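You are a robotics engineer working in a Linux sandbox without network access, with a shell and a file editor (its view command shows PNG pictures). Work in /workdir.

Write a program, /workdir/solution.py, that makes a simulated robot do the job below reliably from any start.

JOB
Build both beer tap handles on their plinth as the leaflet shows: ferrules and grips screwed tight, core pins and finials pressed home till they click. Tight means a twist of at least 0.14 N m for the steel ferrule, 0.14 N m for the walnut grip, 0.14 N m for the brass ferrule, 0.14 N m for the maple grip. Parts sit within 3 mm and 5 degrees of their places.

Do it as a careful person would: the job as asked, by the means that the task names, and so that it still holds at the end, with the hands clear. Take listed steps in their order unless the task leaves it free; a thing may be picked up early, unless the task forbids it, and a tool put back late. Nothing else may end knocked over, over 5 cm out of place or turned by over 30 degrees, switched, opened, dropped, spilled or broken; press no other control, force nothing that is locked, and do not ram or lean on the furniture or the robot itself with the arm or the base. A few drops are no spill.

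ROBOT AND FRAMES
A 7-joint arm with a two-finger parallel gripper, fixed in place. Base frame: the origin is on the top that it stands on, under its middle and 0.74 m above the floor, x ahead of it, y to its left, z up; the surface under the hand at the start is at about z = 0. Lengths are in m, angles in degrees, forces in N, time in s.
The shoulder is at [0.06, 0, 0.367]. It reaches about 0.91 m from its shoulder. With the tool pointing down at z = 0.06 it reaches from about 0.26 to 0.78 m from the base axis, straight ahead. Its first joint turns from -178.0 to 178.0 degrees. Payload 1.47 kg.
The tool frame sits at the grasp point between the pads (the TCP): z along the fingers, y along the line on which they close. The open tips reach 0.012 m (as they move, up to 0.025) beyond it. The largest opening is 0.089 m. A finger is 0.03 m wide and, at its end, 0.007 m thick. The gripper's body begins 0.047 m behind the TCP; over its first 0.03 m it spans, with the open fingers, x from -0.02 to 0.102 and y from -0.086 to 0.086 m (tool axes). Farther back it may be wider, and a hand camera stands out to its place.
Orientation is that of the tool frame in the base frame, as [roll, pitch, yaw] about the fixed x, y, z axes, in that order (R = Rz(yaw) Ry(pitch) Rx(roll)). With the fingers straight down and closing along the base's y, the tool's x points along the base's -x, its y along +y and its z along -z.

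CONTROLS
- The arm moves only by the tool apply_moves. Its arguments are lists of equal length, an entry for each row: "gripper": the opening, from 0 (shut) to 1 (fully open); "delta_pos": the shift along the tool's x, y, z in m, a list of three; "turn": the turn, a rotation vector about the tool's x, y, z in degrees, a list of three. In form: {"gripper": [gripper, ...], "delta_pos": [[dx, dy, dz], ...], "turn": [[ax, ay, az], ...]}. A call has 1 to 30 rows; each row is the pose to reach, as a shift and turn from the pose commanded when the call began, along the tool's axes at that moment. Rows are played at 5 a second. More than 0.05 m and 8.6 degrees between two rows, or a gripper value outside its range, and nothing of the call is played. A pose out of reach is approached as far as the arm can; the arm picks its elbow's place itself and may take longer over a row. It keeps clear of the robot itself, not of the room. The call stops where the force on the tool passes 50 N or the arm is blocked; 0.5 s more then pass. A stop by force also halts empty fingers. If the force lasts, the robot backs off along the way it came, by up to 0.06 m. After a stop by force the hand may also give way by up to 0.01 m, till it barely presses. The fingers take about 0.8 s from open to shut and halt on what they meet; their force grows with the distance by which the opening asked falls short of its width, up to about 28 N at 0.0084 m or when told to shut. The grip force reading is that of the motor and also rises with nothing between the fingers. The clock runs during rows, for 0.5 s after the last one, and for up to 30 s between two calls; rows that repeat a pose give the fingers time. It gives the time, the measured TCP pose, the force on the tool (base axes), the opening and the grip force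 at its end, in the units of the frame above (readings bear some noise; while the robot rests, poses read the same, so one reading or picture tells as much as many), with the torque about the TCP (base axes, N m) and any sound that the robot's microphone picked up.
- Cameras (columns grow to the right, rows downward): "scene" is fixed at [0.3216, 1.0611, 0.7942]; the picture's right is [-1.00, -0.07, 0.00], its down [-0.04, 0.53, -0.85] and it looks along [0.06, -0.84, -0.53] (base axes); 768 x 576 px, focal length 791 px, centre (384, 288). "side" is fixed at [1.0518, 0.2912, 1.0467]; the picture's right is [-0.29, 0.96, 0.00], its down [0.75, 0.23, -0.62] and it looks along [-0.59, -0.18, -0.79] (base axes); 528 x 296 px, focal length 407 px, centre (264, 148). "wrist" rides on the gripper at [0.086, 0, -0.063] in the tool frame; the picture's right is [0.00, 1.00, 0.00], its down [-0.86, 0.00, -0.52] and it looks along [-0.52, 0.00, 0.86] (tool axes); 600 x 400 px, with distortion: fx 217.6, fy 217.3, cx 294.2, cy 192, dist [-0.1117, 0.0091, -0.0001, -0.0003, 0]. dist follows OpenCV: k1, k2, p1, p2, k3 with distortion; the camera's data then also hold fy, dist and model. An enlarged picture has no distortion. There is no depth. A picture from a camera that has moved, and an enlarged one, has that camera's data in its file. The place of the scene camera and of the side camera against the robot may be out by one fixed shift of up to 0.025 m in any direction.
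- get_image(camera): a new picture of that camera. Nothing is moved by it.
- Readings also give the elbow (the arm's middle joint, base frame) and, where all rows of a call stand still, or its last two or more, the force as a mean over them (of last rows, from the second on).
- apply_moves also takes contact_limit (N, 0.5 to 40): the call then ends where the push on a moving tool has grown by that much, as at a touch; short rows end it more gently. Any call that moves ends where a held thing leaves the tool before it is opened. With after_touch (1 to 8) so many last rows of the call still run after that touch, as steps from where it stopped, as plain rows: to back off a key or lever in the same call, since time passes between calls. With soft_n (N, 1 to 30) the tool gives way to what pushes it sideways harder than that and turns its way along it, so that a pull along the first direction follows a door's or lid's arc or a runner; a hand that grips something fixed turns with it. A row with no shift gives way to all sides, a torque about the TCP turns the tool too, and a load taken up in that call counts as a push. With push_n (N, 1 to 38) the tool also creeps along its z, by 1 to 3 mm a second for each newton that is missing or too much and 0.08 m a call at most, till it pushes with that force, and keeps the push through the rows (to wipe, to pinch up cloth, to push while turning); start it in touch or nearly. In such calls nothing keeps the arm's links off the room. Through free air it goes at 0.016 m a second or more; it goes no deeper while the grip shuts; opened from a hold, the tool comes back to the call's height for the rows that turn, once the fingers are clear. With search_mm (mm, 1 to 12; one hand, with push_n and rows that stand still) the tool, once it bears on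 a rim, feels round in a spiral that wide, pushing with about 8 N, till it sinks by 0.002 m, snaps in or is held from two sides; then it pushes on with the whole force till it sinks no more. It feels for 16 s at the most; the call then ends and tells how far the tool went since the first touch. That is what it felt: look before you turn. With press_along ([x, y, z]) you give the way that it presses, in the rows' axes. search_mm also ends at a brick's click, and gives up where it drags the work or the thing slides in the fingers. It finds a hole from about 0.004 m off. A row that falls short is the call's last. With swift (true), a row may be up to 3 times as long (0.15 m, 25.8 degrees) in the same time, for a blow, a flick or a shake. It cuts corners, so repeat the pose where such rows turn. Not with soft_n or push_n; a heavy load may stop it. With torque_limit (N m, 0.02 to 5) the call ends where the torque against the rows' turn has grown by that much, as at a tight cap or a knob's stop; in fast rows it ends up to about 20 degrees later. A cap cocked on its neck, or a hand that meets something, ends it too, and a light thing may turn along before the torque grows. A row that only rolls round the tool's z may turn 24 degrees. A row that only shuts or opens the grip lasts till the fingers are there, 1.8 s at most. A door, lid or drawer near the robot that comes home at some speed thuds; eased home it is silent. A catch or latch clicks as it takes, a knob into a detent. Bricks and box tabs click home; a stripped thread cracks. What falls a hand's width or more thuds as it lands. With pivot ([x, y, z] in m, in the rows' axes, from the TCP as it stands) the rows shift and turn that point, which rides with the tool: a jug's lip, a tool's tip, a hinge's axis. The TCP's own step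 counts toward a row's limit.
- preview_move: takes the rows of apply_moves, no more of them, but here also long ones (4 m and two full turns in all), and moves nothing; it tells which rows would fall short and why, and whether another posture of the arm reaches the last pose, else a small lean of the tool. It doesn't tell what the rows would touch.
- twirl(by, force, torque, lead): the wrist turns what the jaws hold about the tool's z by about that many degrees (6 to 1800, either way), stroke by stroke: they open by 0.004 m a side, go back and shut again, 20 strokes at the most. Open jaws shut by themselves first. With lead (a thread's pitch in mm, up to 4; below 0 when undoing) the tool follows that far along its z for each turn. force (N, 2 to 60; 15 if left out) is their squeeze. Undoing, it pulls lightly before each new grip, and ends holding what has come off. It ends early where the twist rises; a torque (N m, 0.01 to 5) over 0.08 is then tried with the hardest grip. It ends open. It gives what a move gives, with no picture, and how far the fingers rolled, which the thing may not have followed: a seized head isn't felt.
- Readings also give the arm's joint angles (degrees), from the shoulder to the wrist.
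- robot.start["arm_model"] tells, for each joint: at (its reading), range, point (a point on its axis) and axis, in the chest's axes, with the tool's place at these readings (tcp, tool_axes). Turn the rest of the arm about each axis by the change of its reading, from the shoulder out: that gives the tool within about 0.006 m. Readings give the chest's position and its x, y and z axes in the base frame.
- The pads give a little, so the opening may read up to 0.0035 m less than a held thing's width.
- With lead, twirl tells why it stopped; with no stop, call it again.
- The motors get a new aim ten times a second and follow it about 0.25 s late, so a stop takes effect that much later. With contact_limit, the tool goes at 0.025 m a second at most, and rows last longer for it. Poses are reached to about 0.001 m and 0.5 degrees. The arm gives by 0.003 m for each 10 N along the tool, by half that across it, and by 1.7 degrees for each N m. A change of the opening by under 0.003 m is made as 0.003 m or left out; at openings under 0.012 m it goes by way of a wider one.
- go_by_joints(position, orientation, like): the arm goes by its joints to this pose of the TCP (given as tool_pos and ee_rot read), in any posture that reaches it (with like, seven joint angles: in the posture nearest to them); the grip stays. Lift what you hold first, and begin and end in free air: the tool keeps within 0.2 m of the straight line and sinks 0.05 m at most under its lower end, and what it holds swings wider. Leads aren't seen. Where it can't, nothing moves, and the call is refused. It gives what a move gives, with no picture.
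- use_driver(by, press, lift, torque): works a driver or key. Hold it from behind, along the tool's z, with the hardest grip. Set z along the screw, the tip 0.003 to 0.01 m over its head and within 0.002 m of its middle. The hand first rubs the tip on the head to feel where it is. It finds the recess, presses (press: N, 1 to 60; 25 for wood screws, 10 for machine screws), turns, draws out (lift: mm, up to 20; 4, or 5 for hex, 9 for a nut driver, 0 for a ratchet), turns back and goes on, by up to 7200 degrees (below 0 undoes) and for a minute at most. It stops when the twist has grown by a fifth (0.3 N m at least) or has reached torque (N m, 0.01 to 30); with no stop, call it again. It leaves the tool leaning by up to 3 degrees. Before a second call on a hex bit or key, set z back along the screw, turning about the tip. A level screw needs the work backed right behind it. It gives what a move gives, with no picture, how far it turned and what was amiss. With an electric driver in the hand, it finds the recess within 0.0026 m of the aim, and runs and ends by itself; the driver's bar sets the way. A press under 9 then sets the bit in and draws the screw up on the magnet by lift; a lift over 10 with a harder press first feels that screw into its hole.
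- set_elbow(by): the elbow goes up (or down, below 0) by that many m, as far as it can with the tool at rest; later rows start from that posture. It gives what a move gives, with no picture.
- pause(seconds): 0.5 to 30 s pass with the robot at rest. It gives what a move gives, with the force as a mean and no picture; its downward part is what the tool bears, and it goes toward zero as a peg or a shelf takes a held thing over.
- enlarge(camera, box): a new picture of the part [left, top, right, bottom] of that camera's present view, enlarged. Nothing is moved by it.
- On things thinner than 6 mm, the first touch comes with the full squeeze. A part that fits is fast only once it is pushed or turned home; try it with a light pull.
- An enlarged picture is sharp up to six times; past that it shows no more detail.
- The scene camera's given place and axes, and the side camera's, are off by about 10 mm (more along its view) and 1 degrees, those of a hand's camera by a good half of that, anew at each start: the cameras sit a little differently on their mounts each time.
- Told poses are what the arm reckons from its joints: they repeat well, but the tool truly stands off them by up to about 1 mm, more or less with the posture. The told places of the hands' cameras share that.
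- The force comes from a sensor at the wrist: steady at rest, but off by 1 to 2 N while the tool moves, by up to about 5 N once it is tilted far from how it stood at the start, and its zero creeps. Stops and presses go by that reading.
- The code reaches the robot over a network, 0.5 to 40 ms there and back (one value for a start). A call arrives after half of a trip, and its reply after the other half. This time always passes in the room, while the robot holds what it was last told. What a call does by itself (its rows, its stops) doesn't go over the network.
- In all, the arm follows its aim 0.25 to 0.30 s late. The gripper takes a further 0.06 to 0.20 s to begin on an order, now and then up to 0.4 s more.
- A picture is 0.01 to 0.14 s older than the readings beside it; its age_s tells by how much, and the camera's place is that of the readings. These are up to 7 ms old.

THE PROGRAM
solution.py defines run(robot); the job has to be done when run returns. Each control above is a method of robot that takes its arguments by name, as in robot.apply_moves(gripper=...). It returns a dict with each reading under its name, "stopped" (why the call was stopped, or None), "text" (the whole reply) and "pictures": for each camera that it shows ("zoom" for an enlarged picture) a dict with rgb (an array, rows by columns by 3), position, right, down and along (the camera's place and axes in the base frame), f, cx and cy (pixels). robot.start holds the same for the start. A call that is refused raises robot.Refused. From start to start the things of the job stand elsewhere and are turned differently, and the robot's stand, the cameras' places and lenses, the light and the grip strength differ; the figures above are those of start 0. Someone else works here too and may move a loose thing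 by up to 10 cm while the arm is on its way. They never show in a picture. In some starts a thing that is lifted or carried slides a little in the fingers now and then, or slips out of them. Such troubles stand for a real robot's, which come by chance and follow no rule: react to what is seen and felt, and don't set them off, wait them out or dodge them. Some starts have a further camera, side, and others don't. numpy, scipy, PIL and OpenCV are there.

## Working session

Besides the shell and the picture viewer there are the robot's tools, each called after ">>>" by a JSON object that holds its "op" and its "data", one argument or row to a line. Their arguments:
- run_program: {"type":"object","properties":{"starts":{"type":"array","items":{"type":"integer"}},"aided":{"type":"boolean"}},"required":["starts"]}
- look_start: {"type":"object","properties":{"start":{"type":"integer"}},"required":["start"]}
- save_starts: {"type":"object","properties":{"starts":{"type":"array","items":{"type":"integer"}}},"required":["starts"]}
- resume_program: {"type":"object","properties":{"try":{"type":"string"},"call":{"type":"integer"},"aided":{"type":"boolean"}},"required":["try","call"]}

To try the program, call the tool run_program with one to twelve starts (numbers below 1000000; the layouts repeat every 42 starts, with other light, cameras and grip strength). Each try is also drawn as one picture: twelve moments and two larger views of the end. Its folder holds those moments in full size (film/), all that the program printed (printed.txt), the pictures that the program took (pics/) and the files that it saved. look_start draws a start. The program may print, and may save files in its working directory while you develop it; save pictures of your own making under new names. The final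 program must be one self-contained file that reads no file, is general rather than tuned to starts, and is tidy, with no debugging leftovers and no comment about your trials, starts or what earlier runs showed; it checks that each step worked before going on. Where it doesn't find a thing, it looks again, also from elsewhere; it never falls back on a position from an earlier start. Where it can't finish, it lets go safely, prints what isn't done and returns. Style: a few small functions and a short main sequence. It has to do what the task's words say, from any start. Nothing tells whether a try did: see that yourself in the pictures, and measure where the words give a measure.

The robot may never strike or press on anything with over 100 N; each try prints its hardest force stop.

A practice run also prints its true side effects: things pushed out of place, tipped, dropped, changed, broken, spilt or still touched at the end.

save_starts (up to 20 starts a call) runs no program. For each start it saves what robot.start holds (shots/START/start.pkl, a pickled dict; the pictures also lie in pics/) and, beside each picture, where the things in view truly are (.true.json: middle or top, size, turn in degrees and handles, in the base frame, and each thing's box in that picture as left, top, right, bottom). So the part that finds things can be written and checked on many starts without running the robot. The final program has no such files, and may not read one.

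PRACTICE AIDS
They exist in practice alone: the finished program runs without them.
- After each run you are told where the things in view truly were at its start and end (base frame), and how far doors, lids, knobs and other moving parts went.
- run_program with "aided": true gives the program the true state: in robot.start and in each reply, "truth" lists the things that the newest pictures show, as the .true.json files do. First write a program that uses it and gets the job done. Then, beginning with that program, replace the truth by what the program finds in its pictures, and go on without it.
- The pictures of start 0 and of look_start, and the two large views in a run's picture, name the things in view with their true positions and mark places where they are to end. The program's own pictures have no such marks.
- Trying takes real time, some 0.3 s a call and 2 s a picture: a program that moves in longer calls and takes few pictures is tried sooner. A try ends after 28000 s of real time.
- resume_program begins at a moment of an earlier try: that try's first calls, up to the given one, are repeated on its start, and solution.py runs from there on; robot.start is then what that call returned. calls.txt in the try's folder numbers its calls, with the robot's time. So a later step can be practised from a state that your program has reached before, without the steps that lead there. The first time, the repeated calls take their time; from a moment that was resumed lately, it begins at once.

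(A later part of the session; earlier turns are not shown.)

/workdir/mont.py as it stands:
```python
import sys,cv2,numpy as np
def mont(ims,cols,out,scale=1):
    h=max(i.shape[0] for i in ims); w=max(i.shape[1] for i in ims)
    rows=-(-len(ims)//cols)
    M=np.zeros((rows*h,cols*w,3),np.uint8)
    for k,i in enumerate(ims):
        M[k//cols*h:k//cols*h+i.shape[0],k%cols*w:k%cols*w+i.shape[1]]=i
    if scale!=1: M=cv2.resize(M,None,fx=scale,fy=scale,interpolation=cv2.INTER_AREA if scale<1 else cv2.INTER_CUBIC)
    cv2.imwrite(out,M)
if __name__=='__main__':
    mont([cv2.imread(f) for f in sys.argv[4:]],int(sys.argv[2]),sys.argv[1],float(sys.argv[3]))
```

View /workdir/v/a.png

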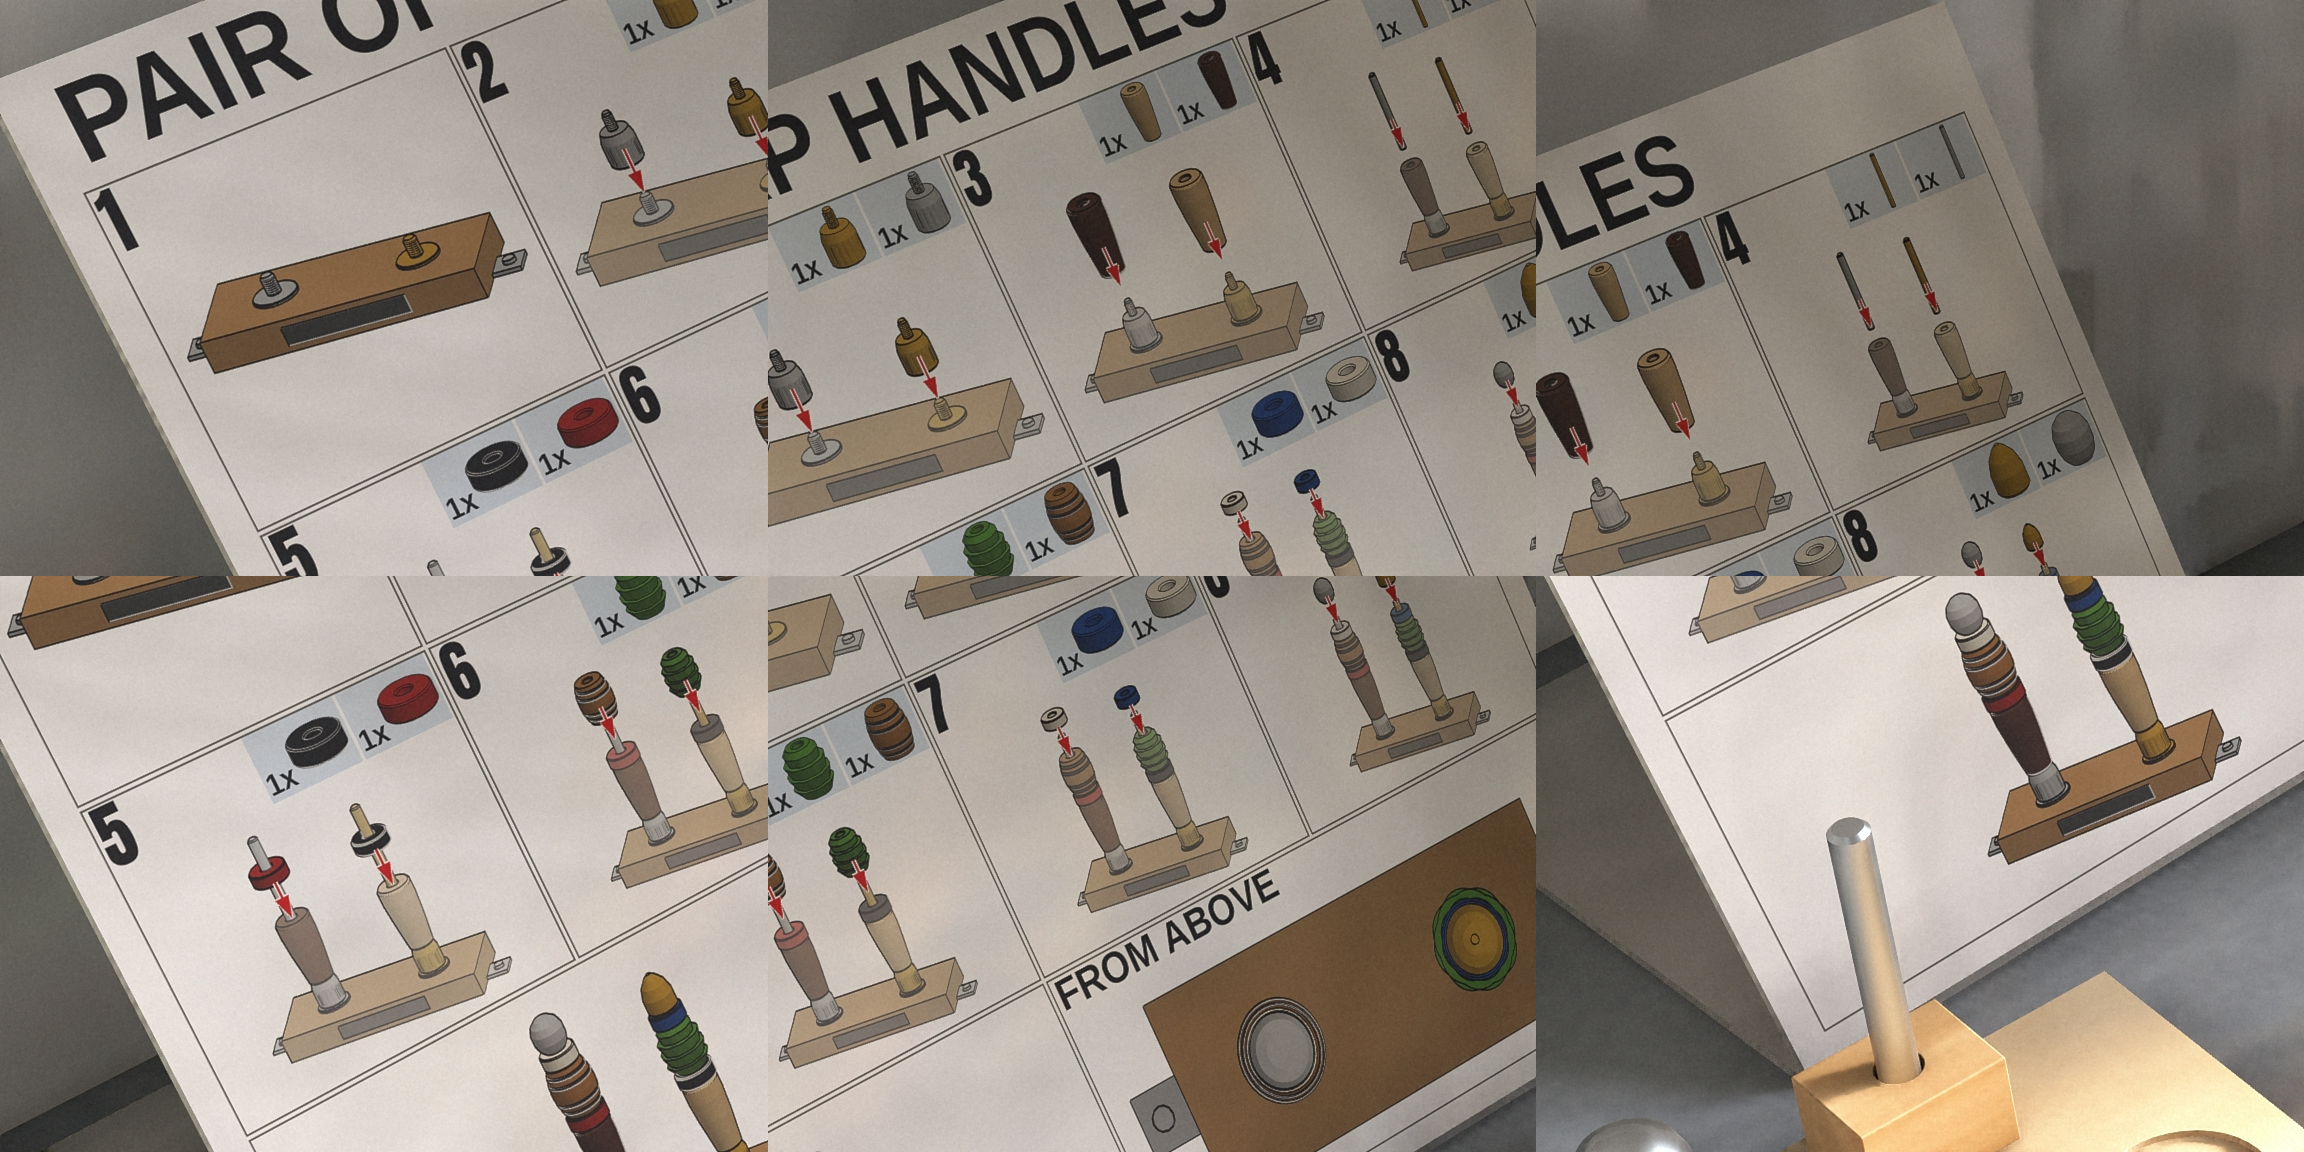

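View /workdir/v/b.png

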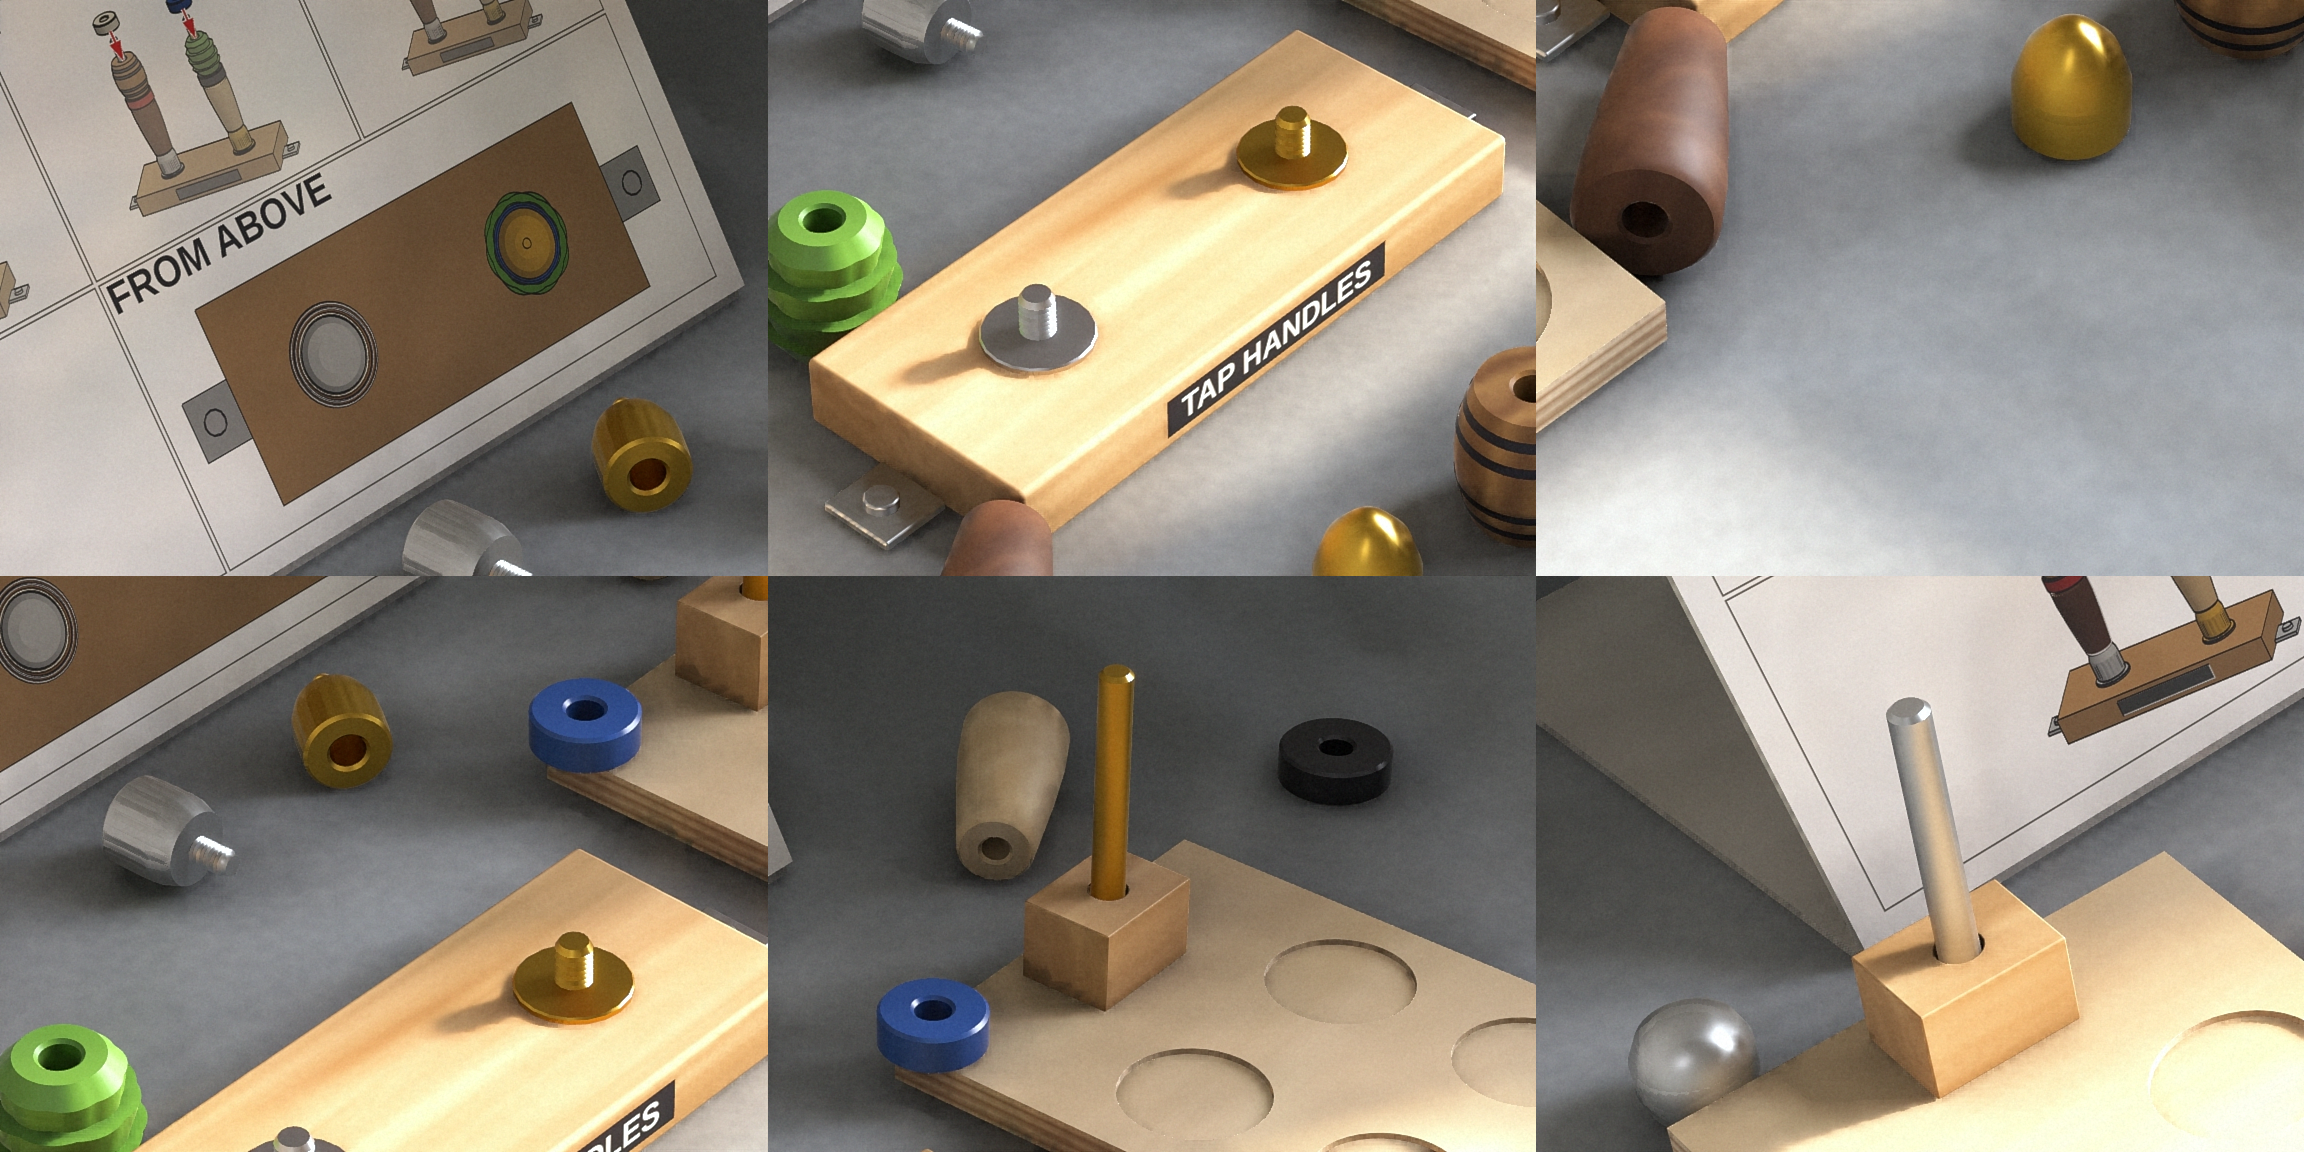

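```bash
cd /workdir; python3 mont.py v/a.png 6 0.5 $(for i in $(seq 6 41); do echo shots/$i/pics/000_scene.png; done); which gcc cc g++ clang; pip list 2>/dev/null; lscpu | grep -E "Model name|Flags" | cut -c1-1500; df -h /workdir
```

```text
Filesystem      Size  Used Avail Use% Mounted on
/dev/vda        252G  1.6G   80G   2% /which: no gcc in (/usr/local/sbin:/usr/local/bin:/usr/sbin:/usr/bin:/sbin:/bin)
which: no cc in (/usr/local/sbin:/usr/local/bin:/usr/sbin:/usr/bin:/sbin:/bin)
which: no g++ in (/usr/local/sbin:/usr/local/bin:/usr/sbin:/usr/bin:/sbin:/bin)
which: no clang in (/usr/local/sbin:/usr/local/bin:/usr/sbin:/usr/bin:/sbin:/bin)
bash: lscpu: command not found
```

View /workdir/v/a.png

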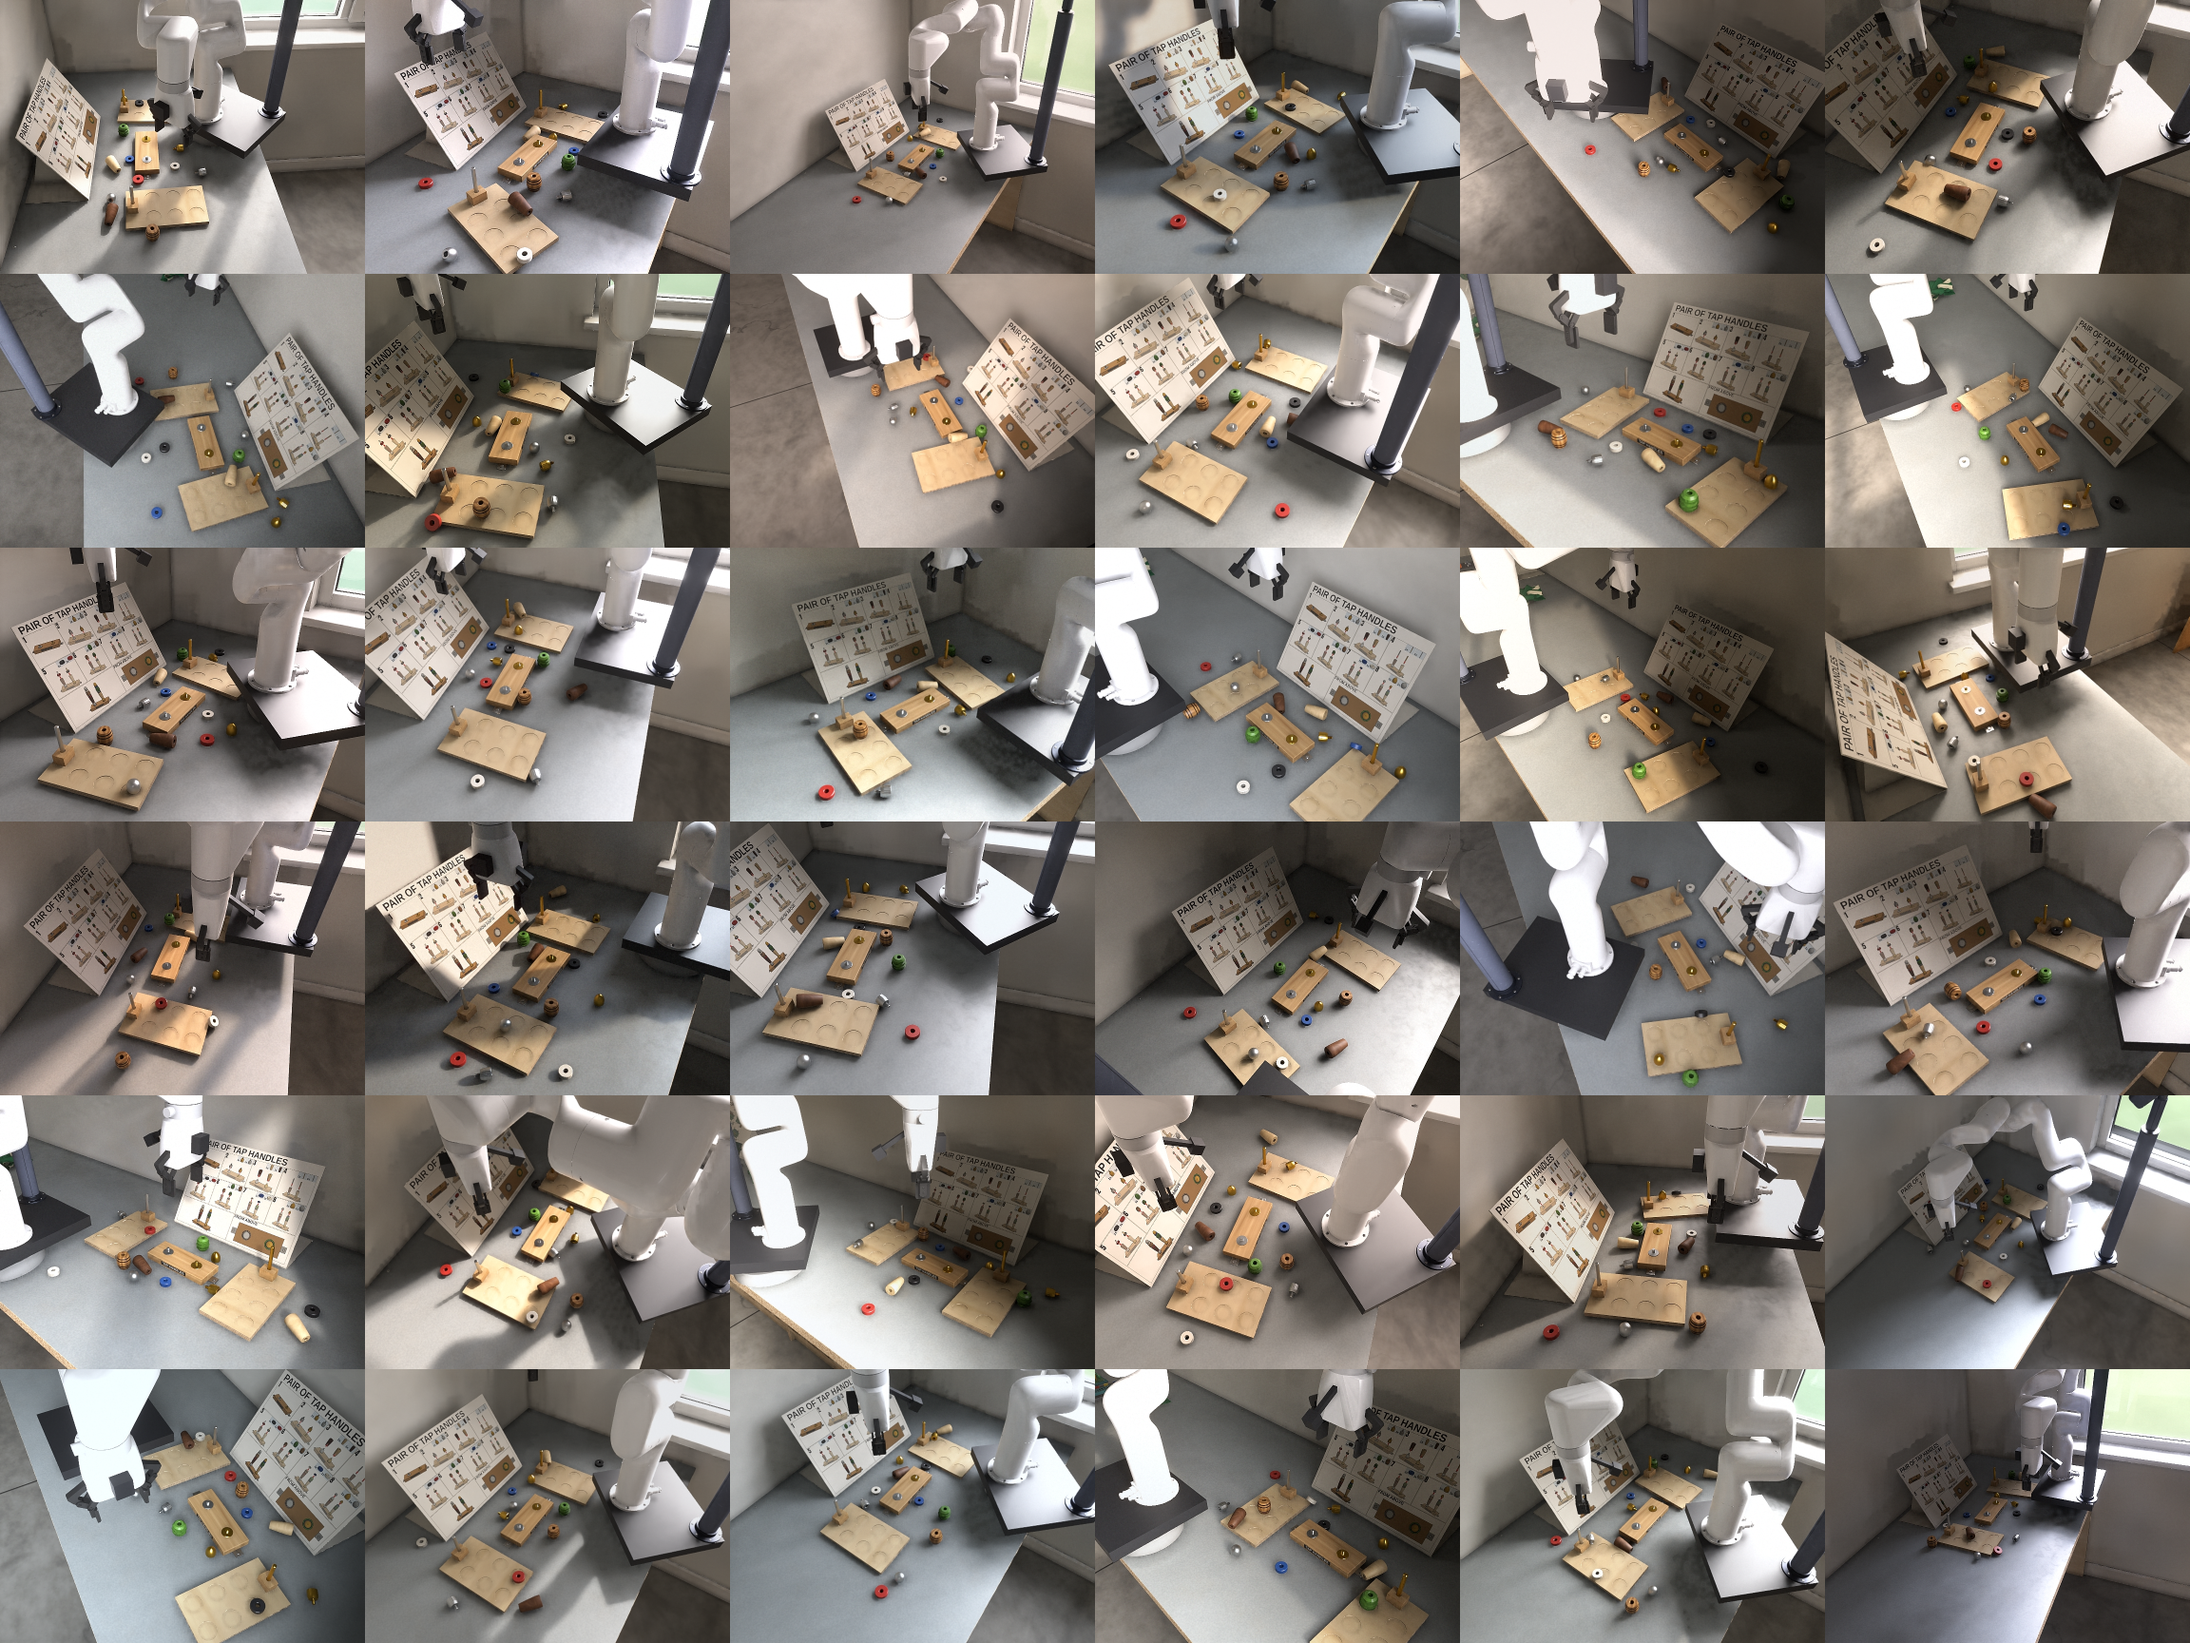

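View /workdir/v/a.png

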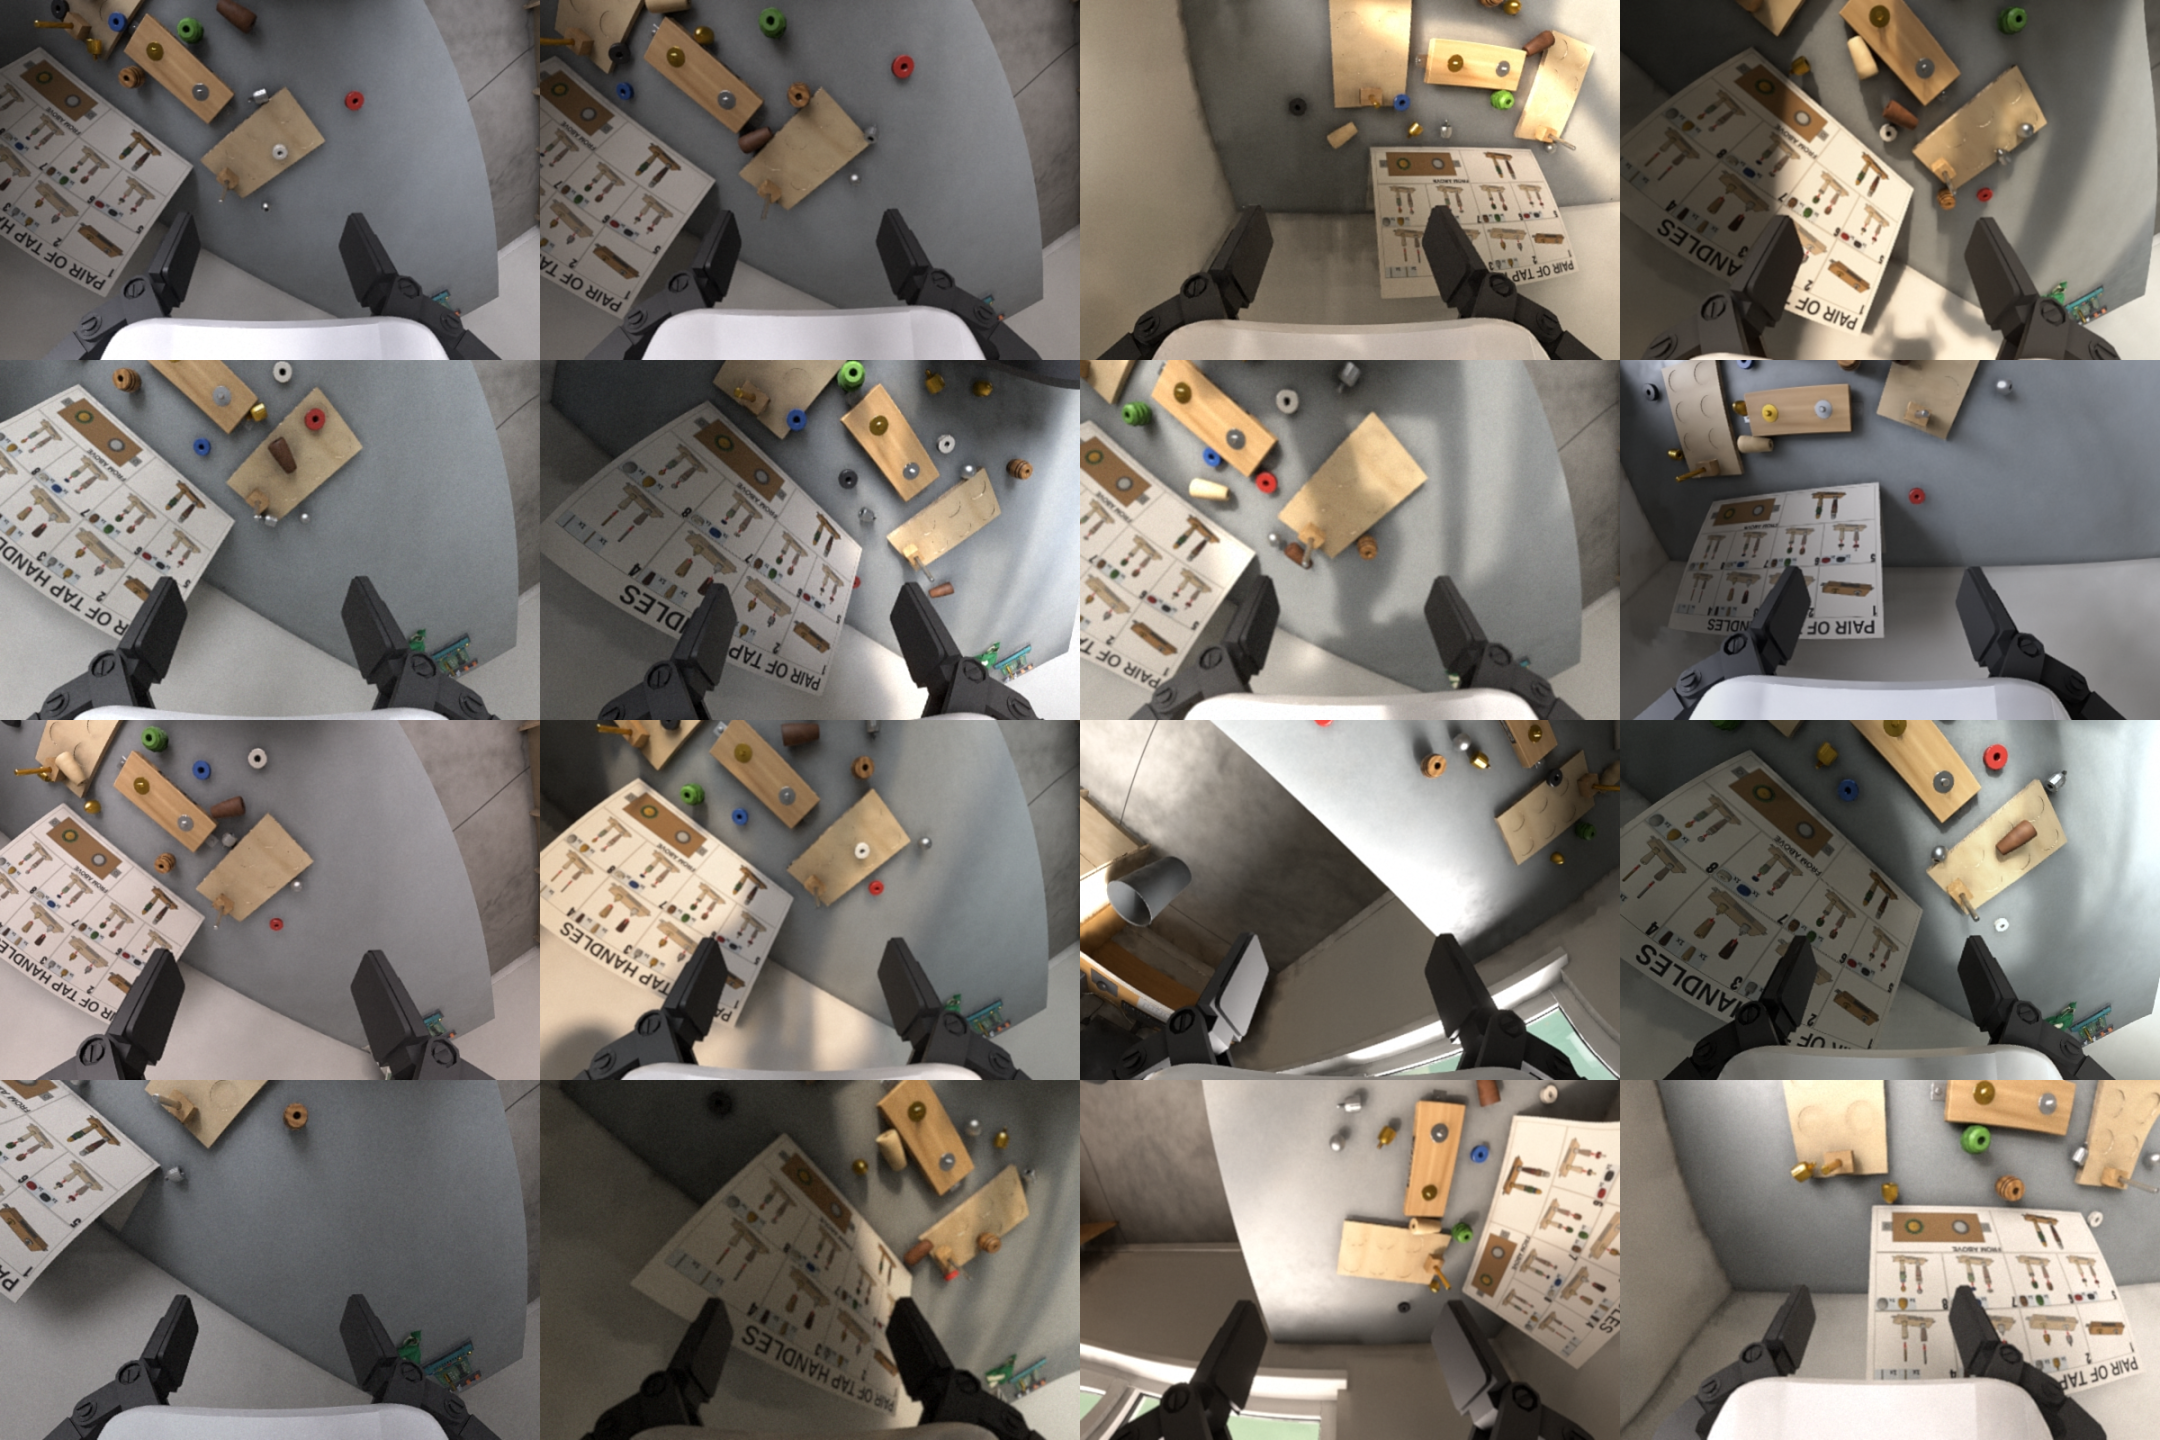

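```bash
cd /workdir; python3 - <<'E'
import json,glob,pickle,numpy as np
def T(i):
    d={}
    for f in glob.glob(f'shots/{i}/pics/*.true.json'):
        for t in json.load(open(f))['things']: d[t['name']]=t
    return d
for a in (0,1,2):
    A,B=T(a),T(a+42)
    for n in A:
        if n in B: print(a,n,A[n]['centre'],A[n]['yaw'],A[n]['tilt'],B[n]['centre'],B[n]['yaw'],B[n]['tilt'])
from scipy.spatial.transform import Rotation as Ro
for i in range(0,12):
    d=pickle.load(open(f'shots/{i}/start.pkl','rb'))
    w=d['pictures']['wrist'];R=Ro.from_euler('xyz',d['ee_rot'],degrees=True).as_matrix()
    print(np.round(R.T@(w['position']-d['tool_pos']),4),np.round(R.T@w['along'],3),np.round(R.T@w['right'],3))
print(d['arm_model'])
E
python3 mont.py v/a.png 3 1 $(for i in 0 1 2 42 43 44; do echo shots/$i/pics/000_scene.png; done)
```

```text
0 red collar [0.396, 0.242, 0.006] 134.0 0 [0.396, 0.242, 0.006] 134.0 0
0 white collar [0.504, 0.098, 0.019] -33.0 6 [0.504, 0.098, 0.019] -33.0 6
0 wooden barrel [0.348, -0.181, 0.021] -93.0 0 [0.348, -0.181, 0.021] -93.0 0
0 black collar [0.205, -0.311, 0.02] -133.0 0 [0.205, -0.311, 0.02] -133.0 0
0 blue collar [0.252, -0.19, 0.02] -158.0 0 [0.252, -0.19, 0.02] -158.0 0
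0 wooden hop cone [0.279, -0.059, 0.021] -153.0 0 [0.279, -0.059, 0.021] -153.0 0
0 steel ferrule [0.392, 0.052, 0.013] -90.0 90 [0.392, 0.052, 0.013] -90.0 90
0 walnut grip [0.257, 0.018, 0.016] 155.0 85 [0.257, 0.018, 0.016] 155.0 85
0 steel core pin [0.568, -0.017, 0.063] 40.0 0 [0.568, -0.017, 0.063] 40.0 0
0 steel finial [0.659, 0.071, 0.015] 7.0 180 [0.659, 0.071, 0.015] 7.0 180
0 brass ferrule [0.293, -0.244, 0.027] -12.0 90 [0.293, -0.244, 0.027] -12.0 90
0 maple grip [0.175, -0.243, 0.029] -133.0 84 [0.175, -0.243, 0.029] -133.0 84
0 brass core pin [0.245, -0.273, 0.063] 43.0 0 [0.245, -0.273, 0.063] 43.0 0
0 brass finial [0.098, -0.298, 0.016] -176.0 0 [0.098, -0.298, 0.016] -176.0 0
1 red collar [0.365, 0.279, 0.006] -2.0 0 [0.365, 0.279, 0.006] -2.0 0
1 white collar [0.187, 0.167, 0.006] -123.0 0 [0.187, 0.167, 0.006] -123.0 0
1 wooden barrel [0.411, 0.105, 0.021] -81.0 0 [0.411, 0.105, 0.021] -81.0 0
1 black collar [0.322, -0.204, 0.015] -33.0 39 [0.322, -0.204, 0.015] -33.0 39
1 blue collar [0.388, -0.224, 0.006] 39.0 0 [0.388, -0.224, 0.006] 39.0 0
1 wooden hop cone [0.306, 0.069, 0.021] -122.0 0 [0.306, 0.069, 0.021] -122.0 0
1 steel ferrule [0.478, 0.241, 0.016] 134.0 142 [0.478, 0.241, 0.016] 134.0 142
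1 walnut grip [0.491, 0.023, 0.015] 43.0 85 [0.491, 0.023, 0.015] 43.0 85
1 steel core pin [0.605, 0.039, 0.063] 45.0 0 [0.605, 0.039, 0.063] 45.0 0
1 steel finial [0.583, 0.22, 0.015] -119.0 0 [0.583, 0.22, 0.015] -119.0 0
1 brass ferrule [0.166, -0.312, 0.013] 80.0 90 [0.166, -0.312, 0.013] 80.0 90
1 maple grip [0.259, -0.09, 0.015] 156.0 85 [0.259, -0.09, 0.015] 156.0 85
1 brass core pin [0.286, -0.279, 0.063] 45.0 0 [0.286, -0.279, 0.063] 45.0 0
1 brass finial [0.315, -0.043, 0.016] -149.0 0 [0.315, -0.043, 0.016] -149.0 0
1 barrel handle rack [0.535, 0.108, 0.02] -135.0 0 [0.535, 0.108, 0.02] -135.0 0
2 red collar [0.033, 0.464, 0.006] -12.0 0 [0.033, 0.464, 0.006] -12.0 0
2 white collar [0.036, 0.368, 0.006] 105.0 0 [0.036, 0.368, 0.006] 105.0 0
2 wooden barrel [0.182, 0.278, 0.021] -63.0 0 [0.182, 0.278, 0.021] -63.0 0
2 black collar [0.398, -0.076, 0.006] 135.0 0 [0.398, -0.076, 0.006] 135.0 0
2 blue collar [0.384, 0.134, 0.02] 102.0 0 [0.384, 0.134, 0.02] 102.0 0
2 wooden hop cone [0.368, 0.352, 0.021] 57.0 0 [0.368, 0.352, 0.021] 57.0 0
2 steel ferrule [0.438, 0.242, 0.013] -176.0 90 [0.438, 0.242, 0.013] -176.0 90
2 walnut grip [0.248, 0.41, 0.015] -125.0 85 [0.248, 0.41, 0.015] -125.0 85
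2 steel core pin [0.434, 0.503, 0.063] 87.0 0 [0.434, 0.503, 0.063] 87.0 0
2 steel finial [0.474, 0.554, 0.015] -87.0 0 [0.474, 0.554, 0.015] -87.0 0
2 brass ferrule [0.447, 0.17, 0.013] -34.0 90 [0.447, 0.17, 0.013] -34.0 90
2 maple grip [0.455, 0.018, 0.016] 153.0 85 [0.455, 0.018, 0.016] 153.0 85
2 brass core pin [0.373, 0.071, 0.063] 92.0 0 [0.373, 0.071, 0.063] 92.0 0
2 brass finial [0.19, 0.334, 0.016] -13.0 0 [0.19, 0.334, 0.016] -13.0 0
2 hop handle rack [0.275, 0.067, 0.02] -88.0 0 [0.275, 0.067, 0.02] -88.0 0
[ 0.0858 -0.0009 -0.0632] [-0.516  0.001  0.856] [ 0.001  1.    -0.001]
[ 0.0851  0.0005 -0.0633] [-0.518  0.     0.856] [0.001 1.    0.   ]
[ 0.087  -0.0006 -0.0631] [-0.518  0.001  0.855] [ 0.001  1.    -0.001]
[ 0.0864 -0.0006 -0.0631] [-0.518 -0.     0.856] [-0.  1. -0.]
[ 0.0853  0.0004 -0.0631] [-0.515  0.001  0.857] [-0.001  1.    -0.001]
[ 0.0851 -0.0003 -0.0632] [-0.517  0.002  0.856] [ 0.001  1.    -0.002]
[ 0.0873  0.0001 -0.0633] [-0.517  0.001  0.856] [-0.001  1.    -0.001]
[ 0.0853  0.0008 -0.0632] [-0.516  0.001  0.856] [ 0.001  1.    -0.   ]
[ 0.0866 -0.0009 -0.063 ] [-0.517 -0.001  0.856] [-0.001  1.     0.   ]
[ 0.087  -0.0001 -0.0634] [-0.517  0.001  0.856] [-0.     1.    -0.001]
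[ 0.0854 -0.     -0.0631] [-0.516 -0.     0.856] [0.001 1.    0.   ]
[ 0.086   0.0012 -0.0631] [-0.517  0.     0.856] [-0.001  1.    -0.001]
{'at': [-30.41, -3.85, 11.55, 129.85, 0.97, 53.91, 160.56], 'range': [[-175.0, 175.0], [-116.0, 118.0], [-175.0, 175.0], [-3.0, 181.0], [-175.0, 175.0], [-95.0, 178.0], [-175.0, 175.0]], 'point': [[0.06, 0.0, 0.0], [0.06, 0.0, 0.0], [0.043, 0.01, 0.2924], [0.0926, -0.0069, 0.2958], [0.3971, -0.1131, 0.1568], [0.3971, -0.1131, 0.1568], [0.4688, -0.1384, 0.0598]], 'axis': [[0.0, 0.0, 1.0], [0.5062, 0.8624, 0.0], [-0.058, 0.034, 0.9977], [0.3237, 0.9461, -0.0135], [0.7621, -0.2691, -0.5888], [0.3331, 0.9429, 0.0002], [0.0003, 0.0001, -1.0]], 'slides': [False, False, False, False, False, False, False], 'tcp': [0.4688, -0.1384, -0.09], 'tool_axes': [[-1.0, 0.0004, -0.0003], [0.0004, 1.0, 0.0001], [0.0003, 0.0001, -1.0]]}
```

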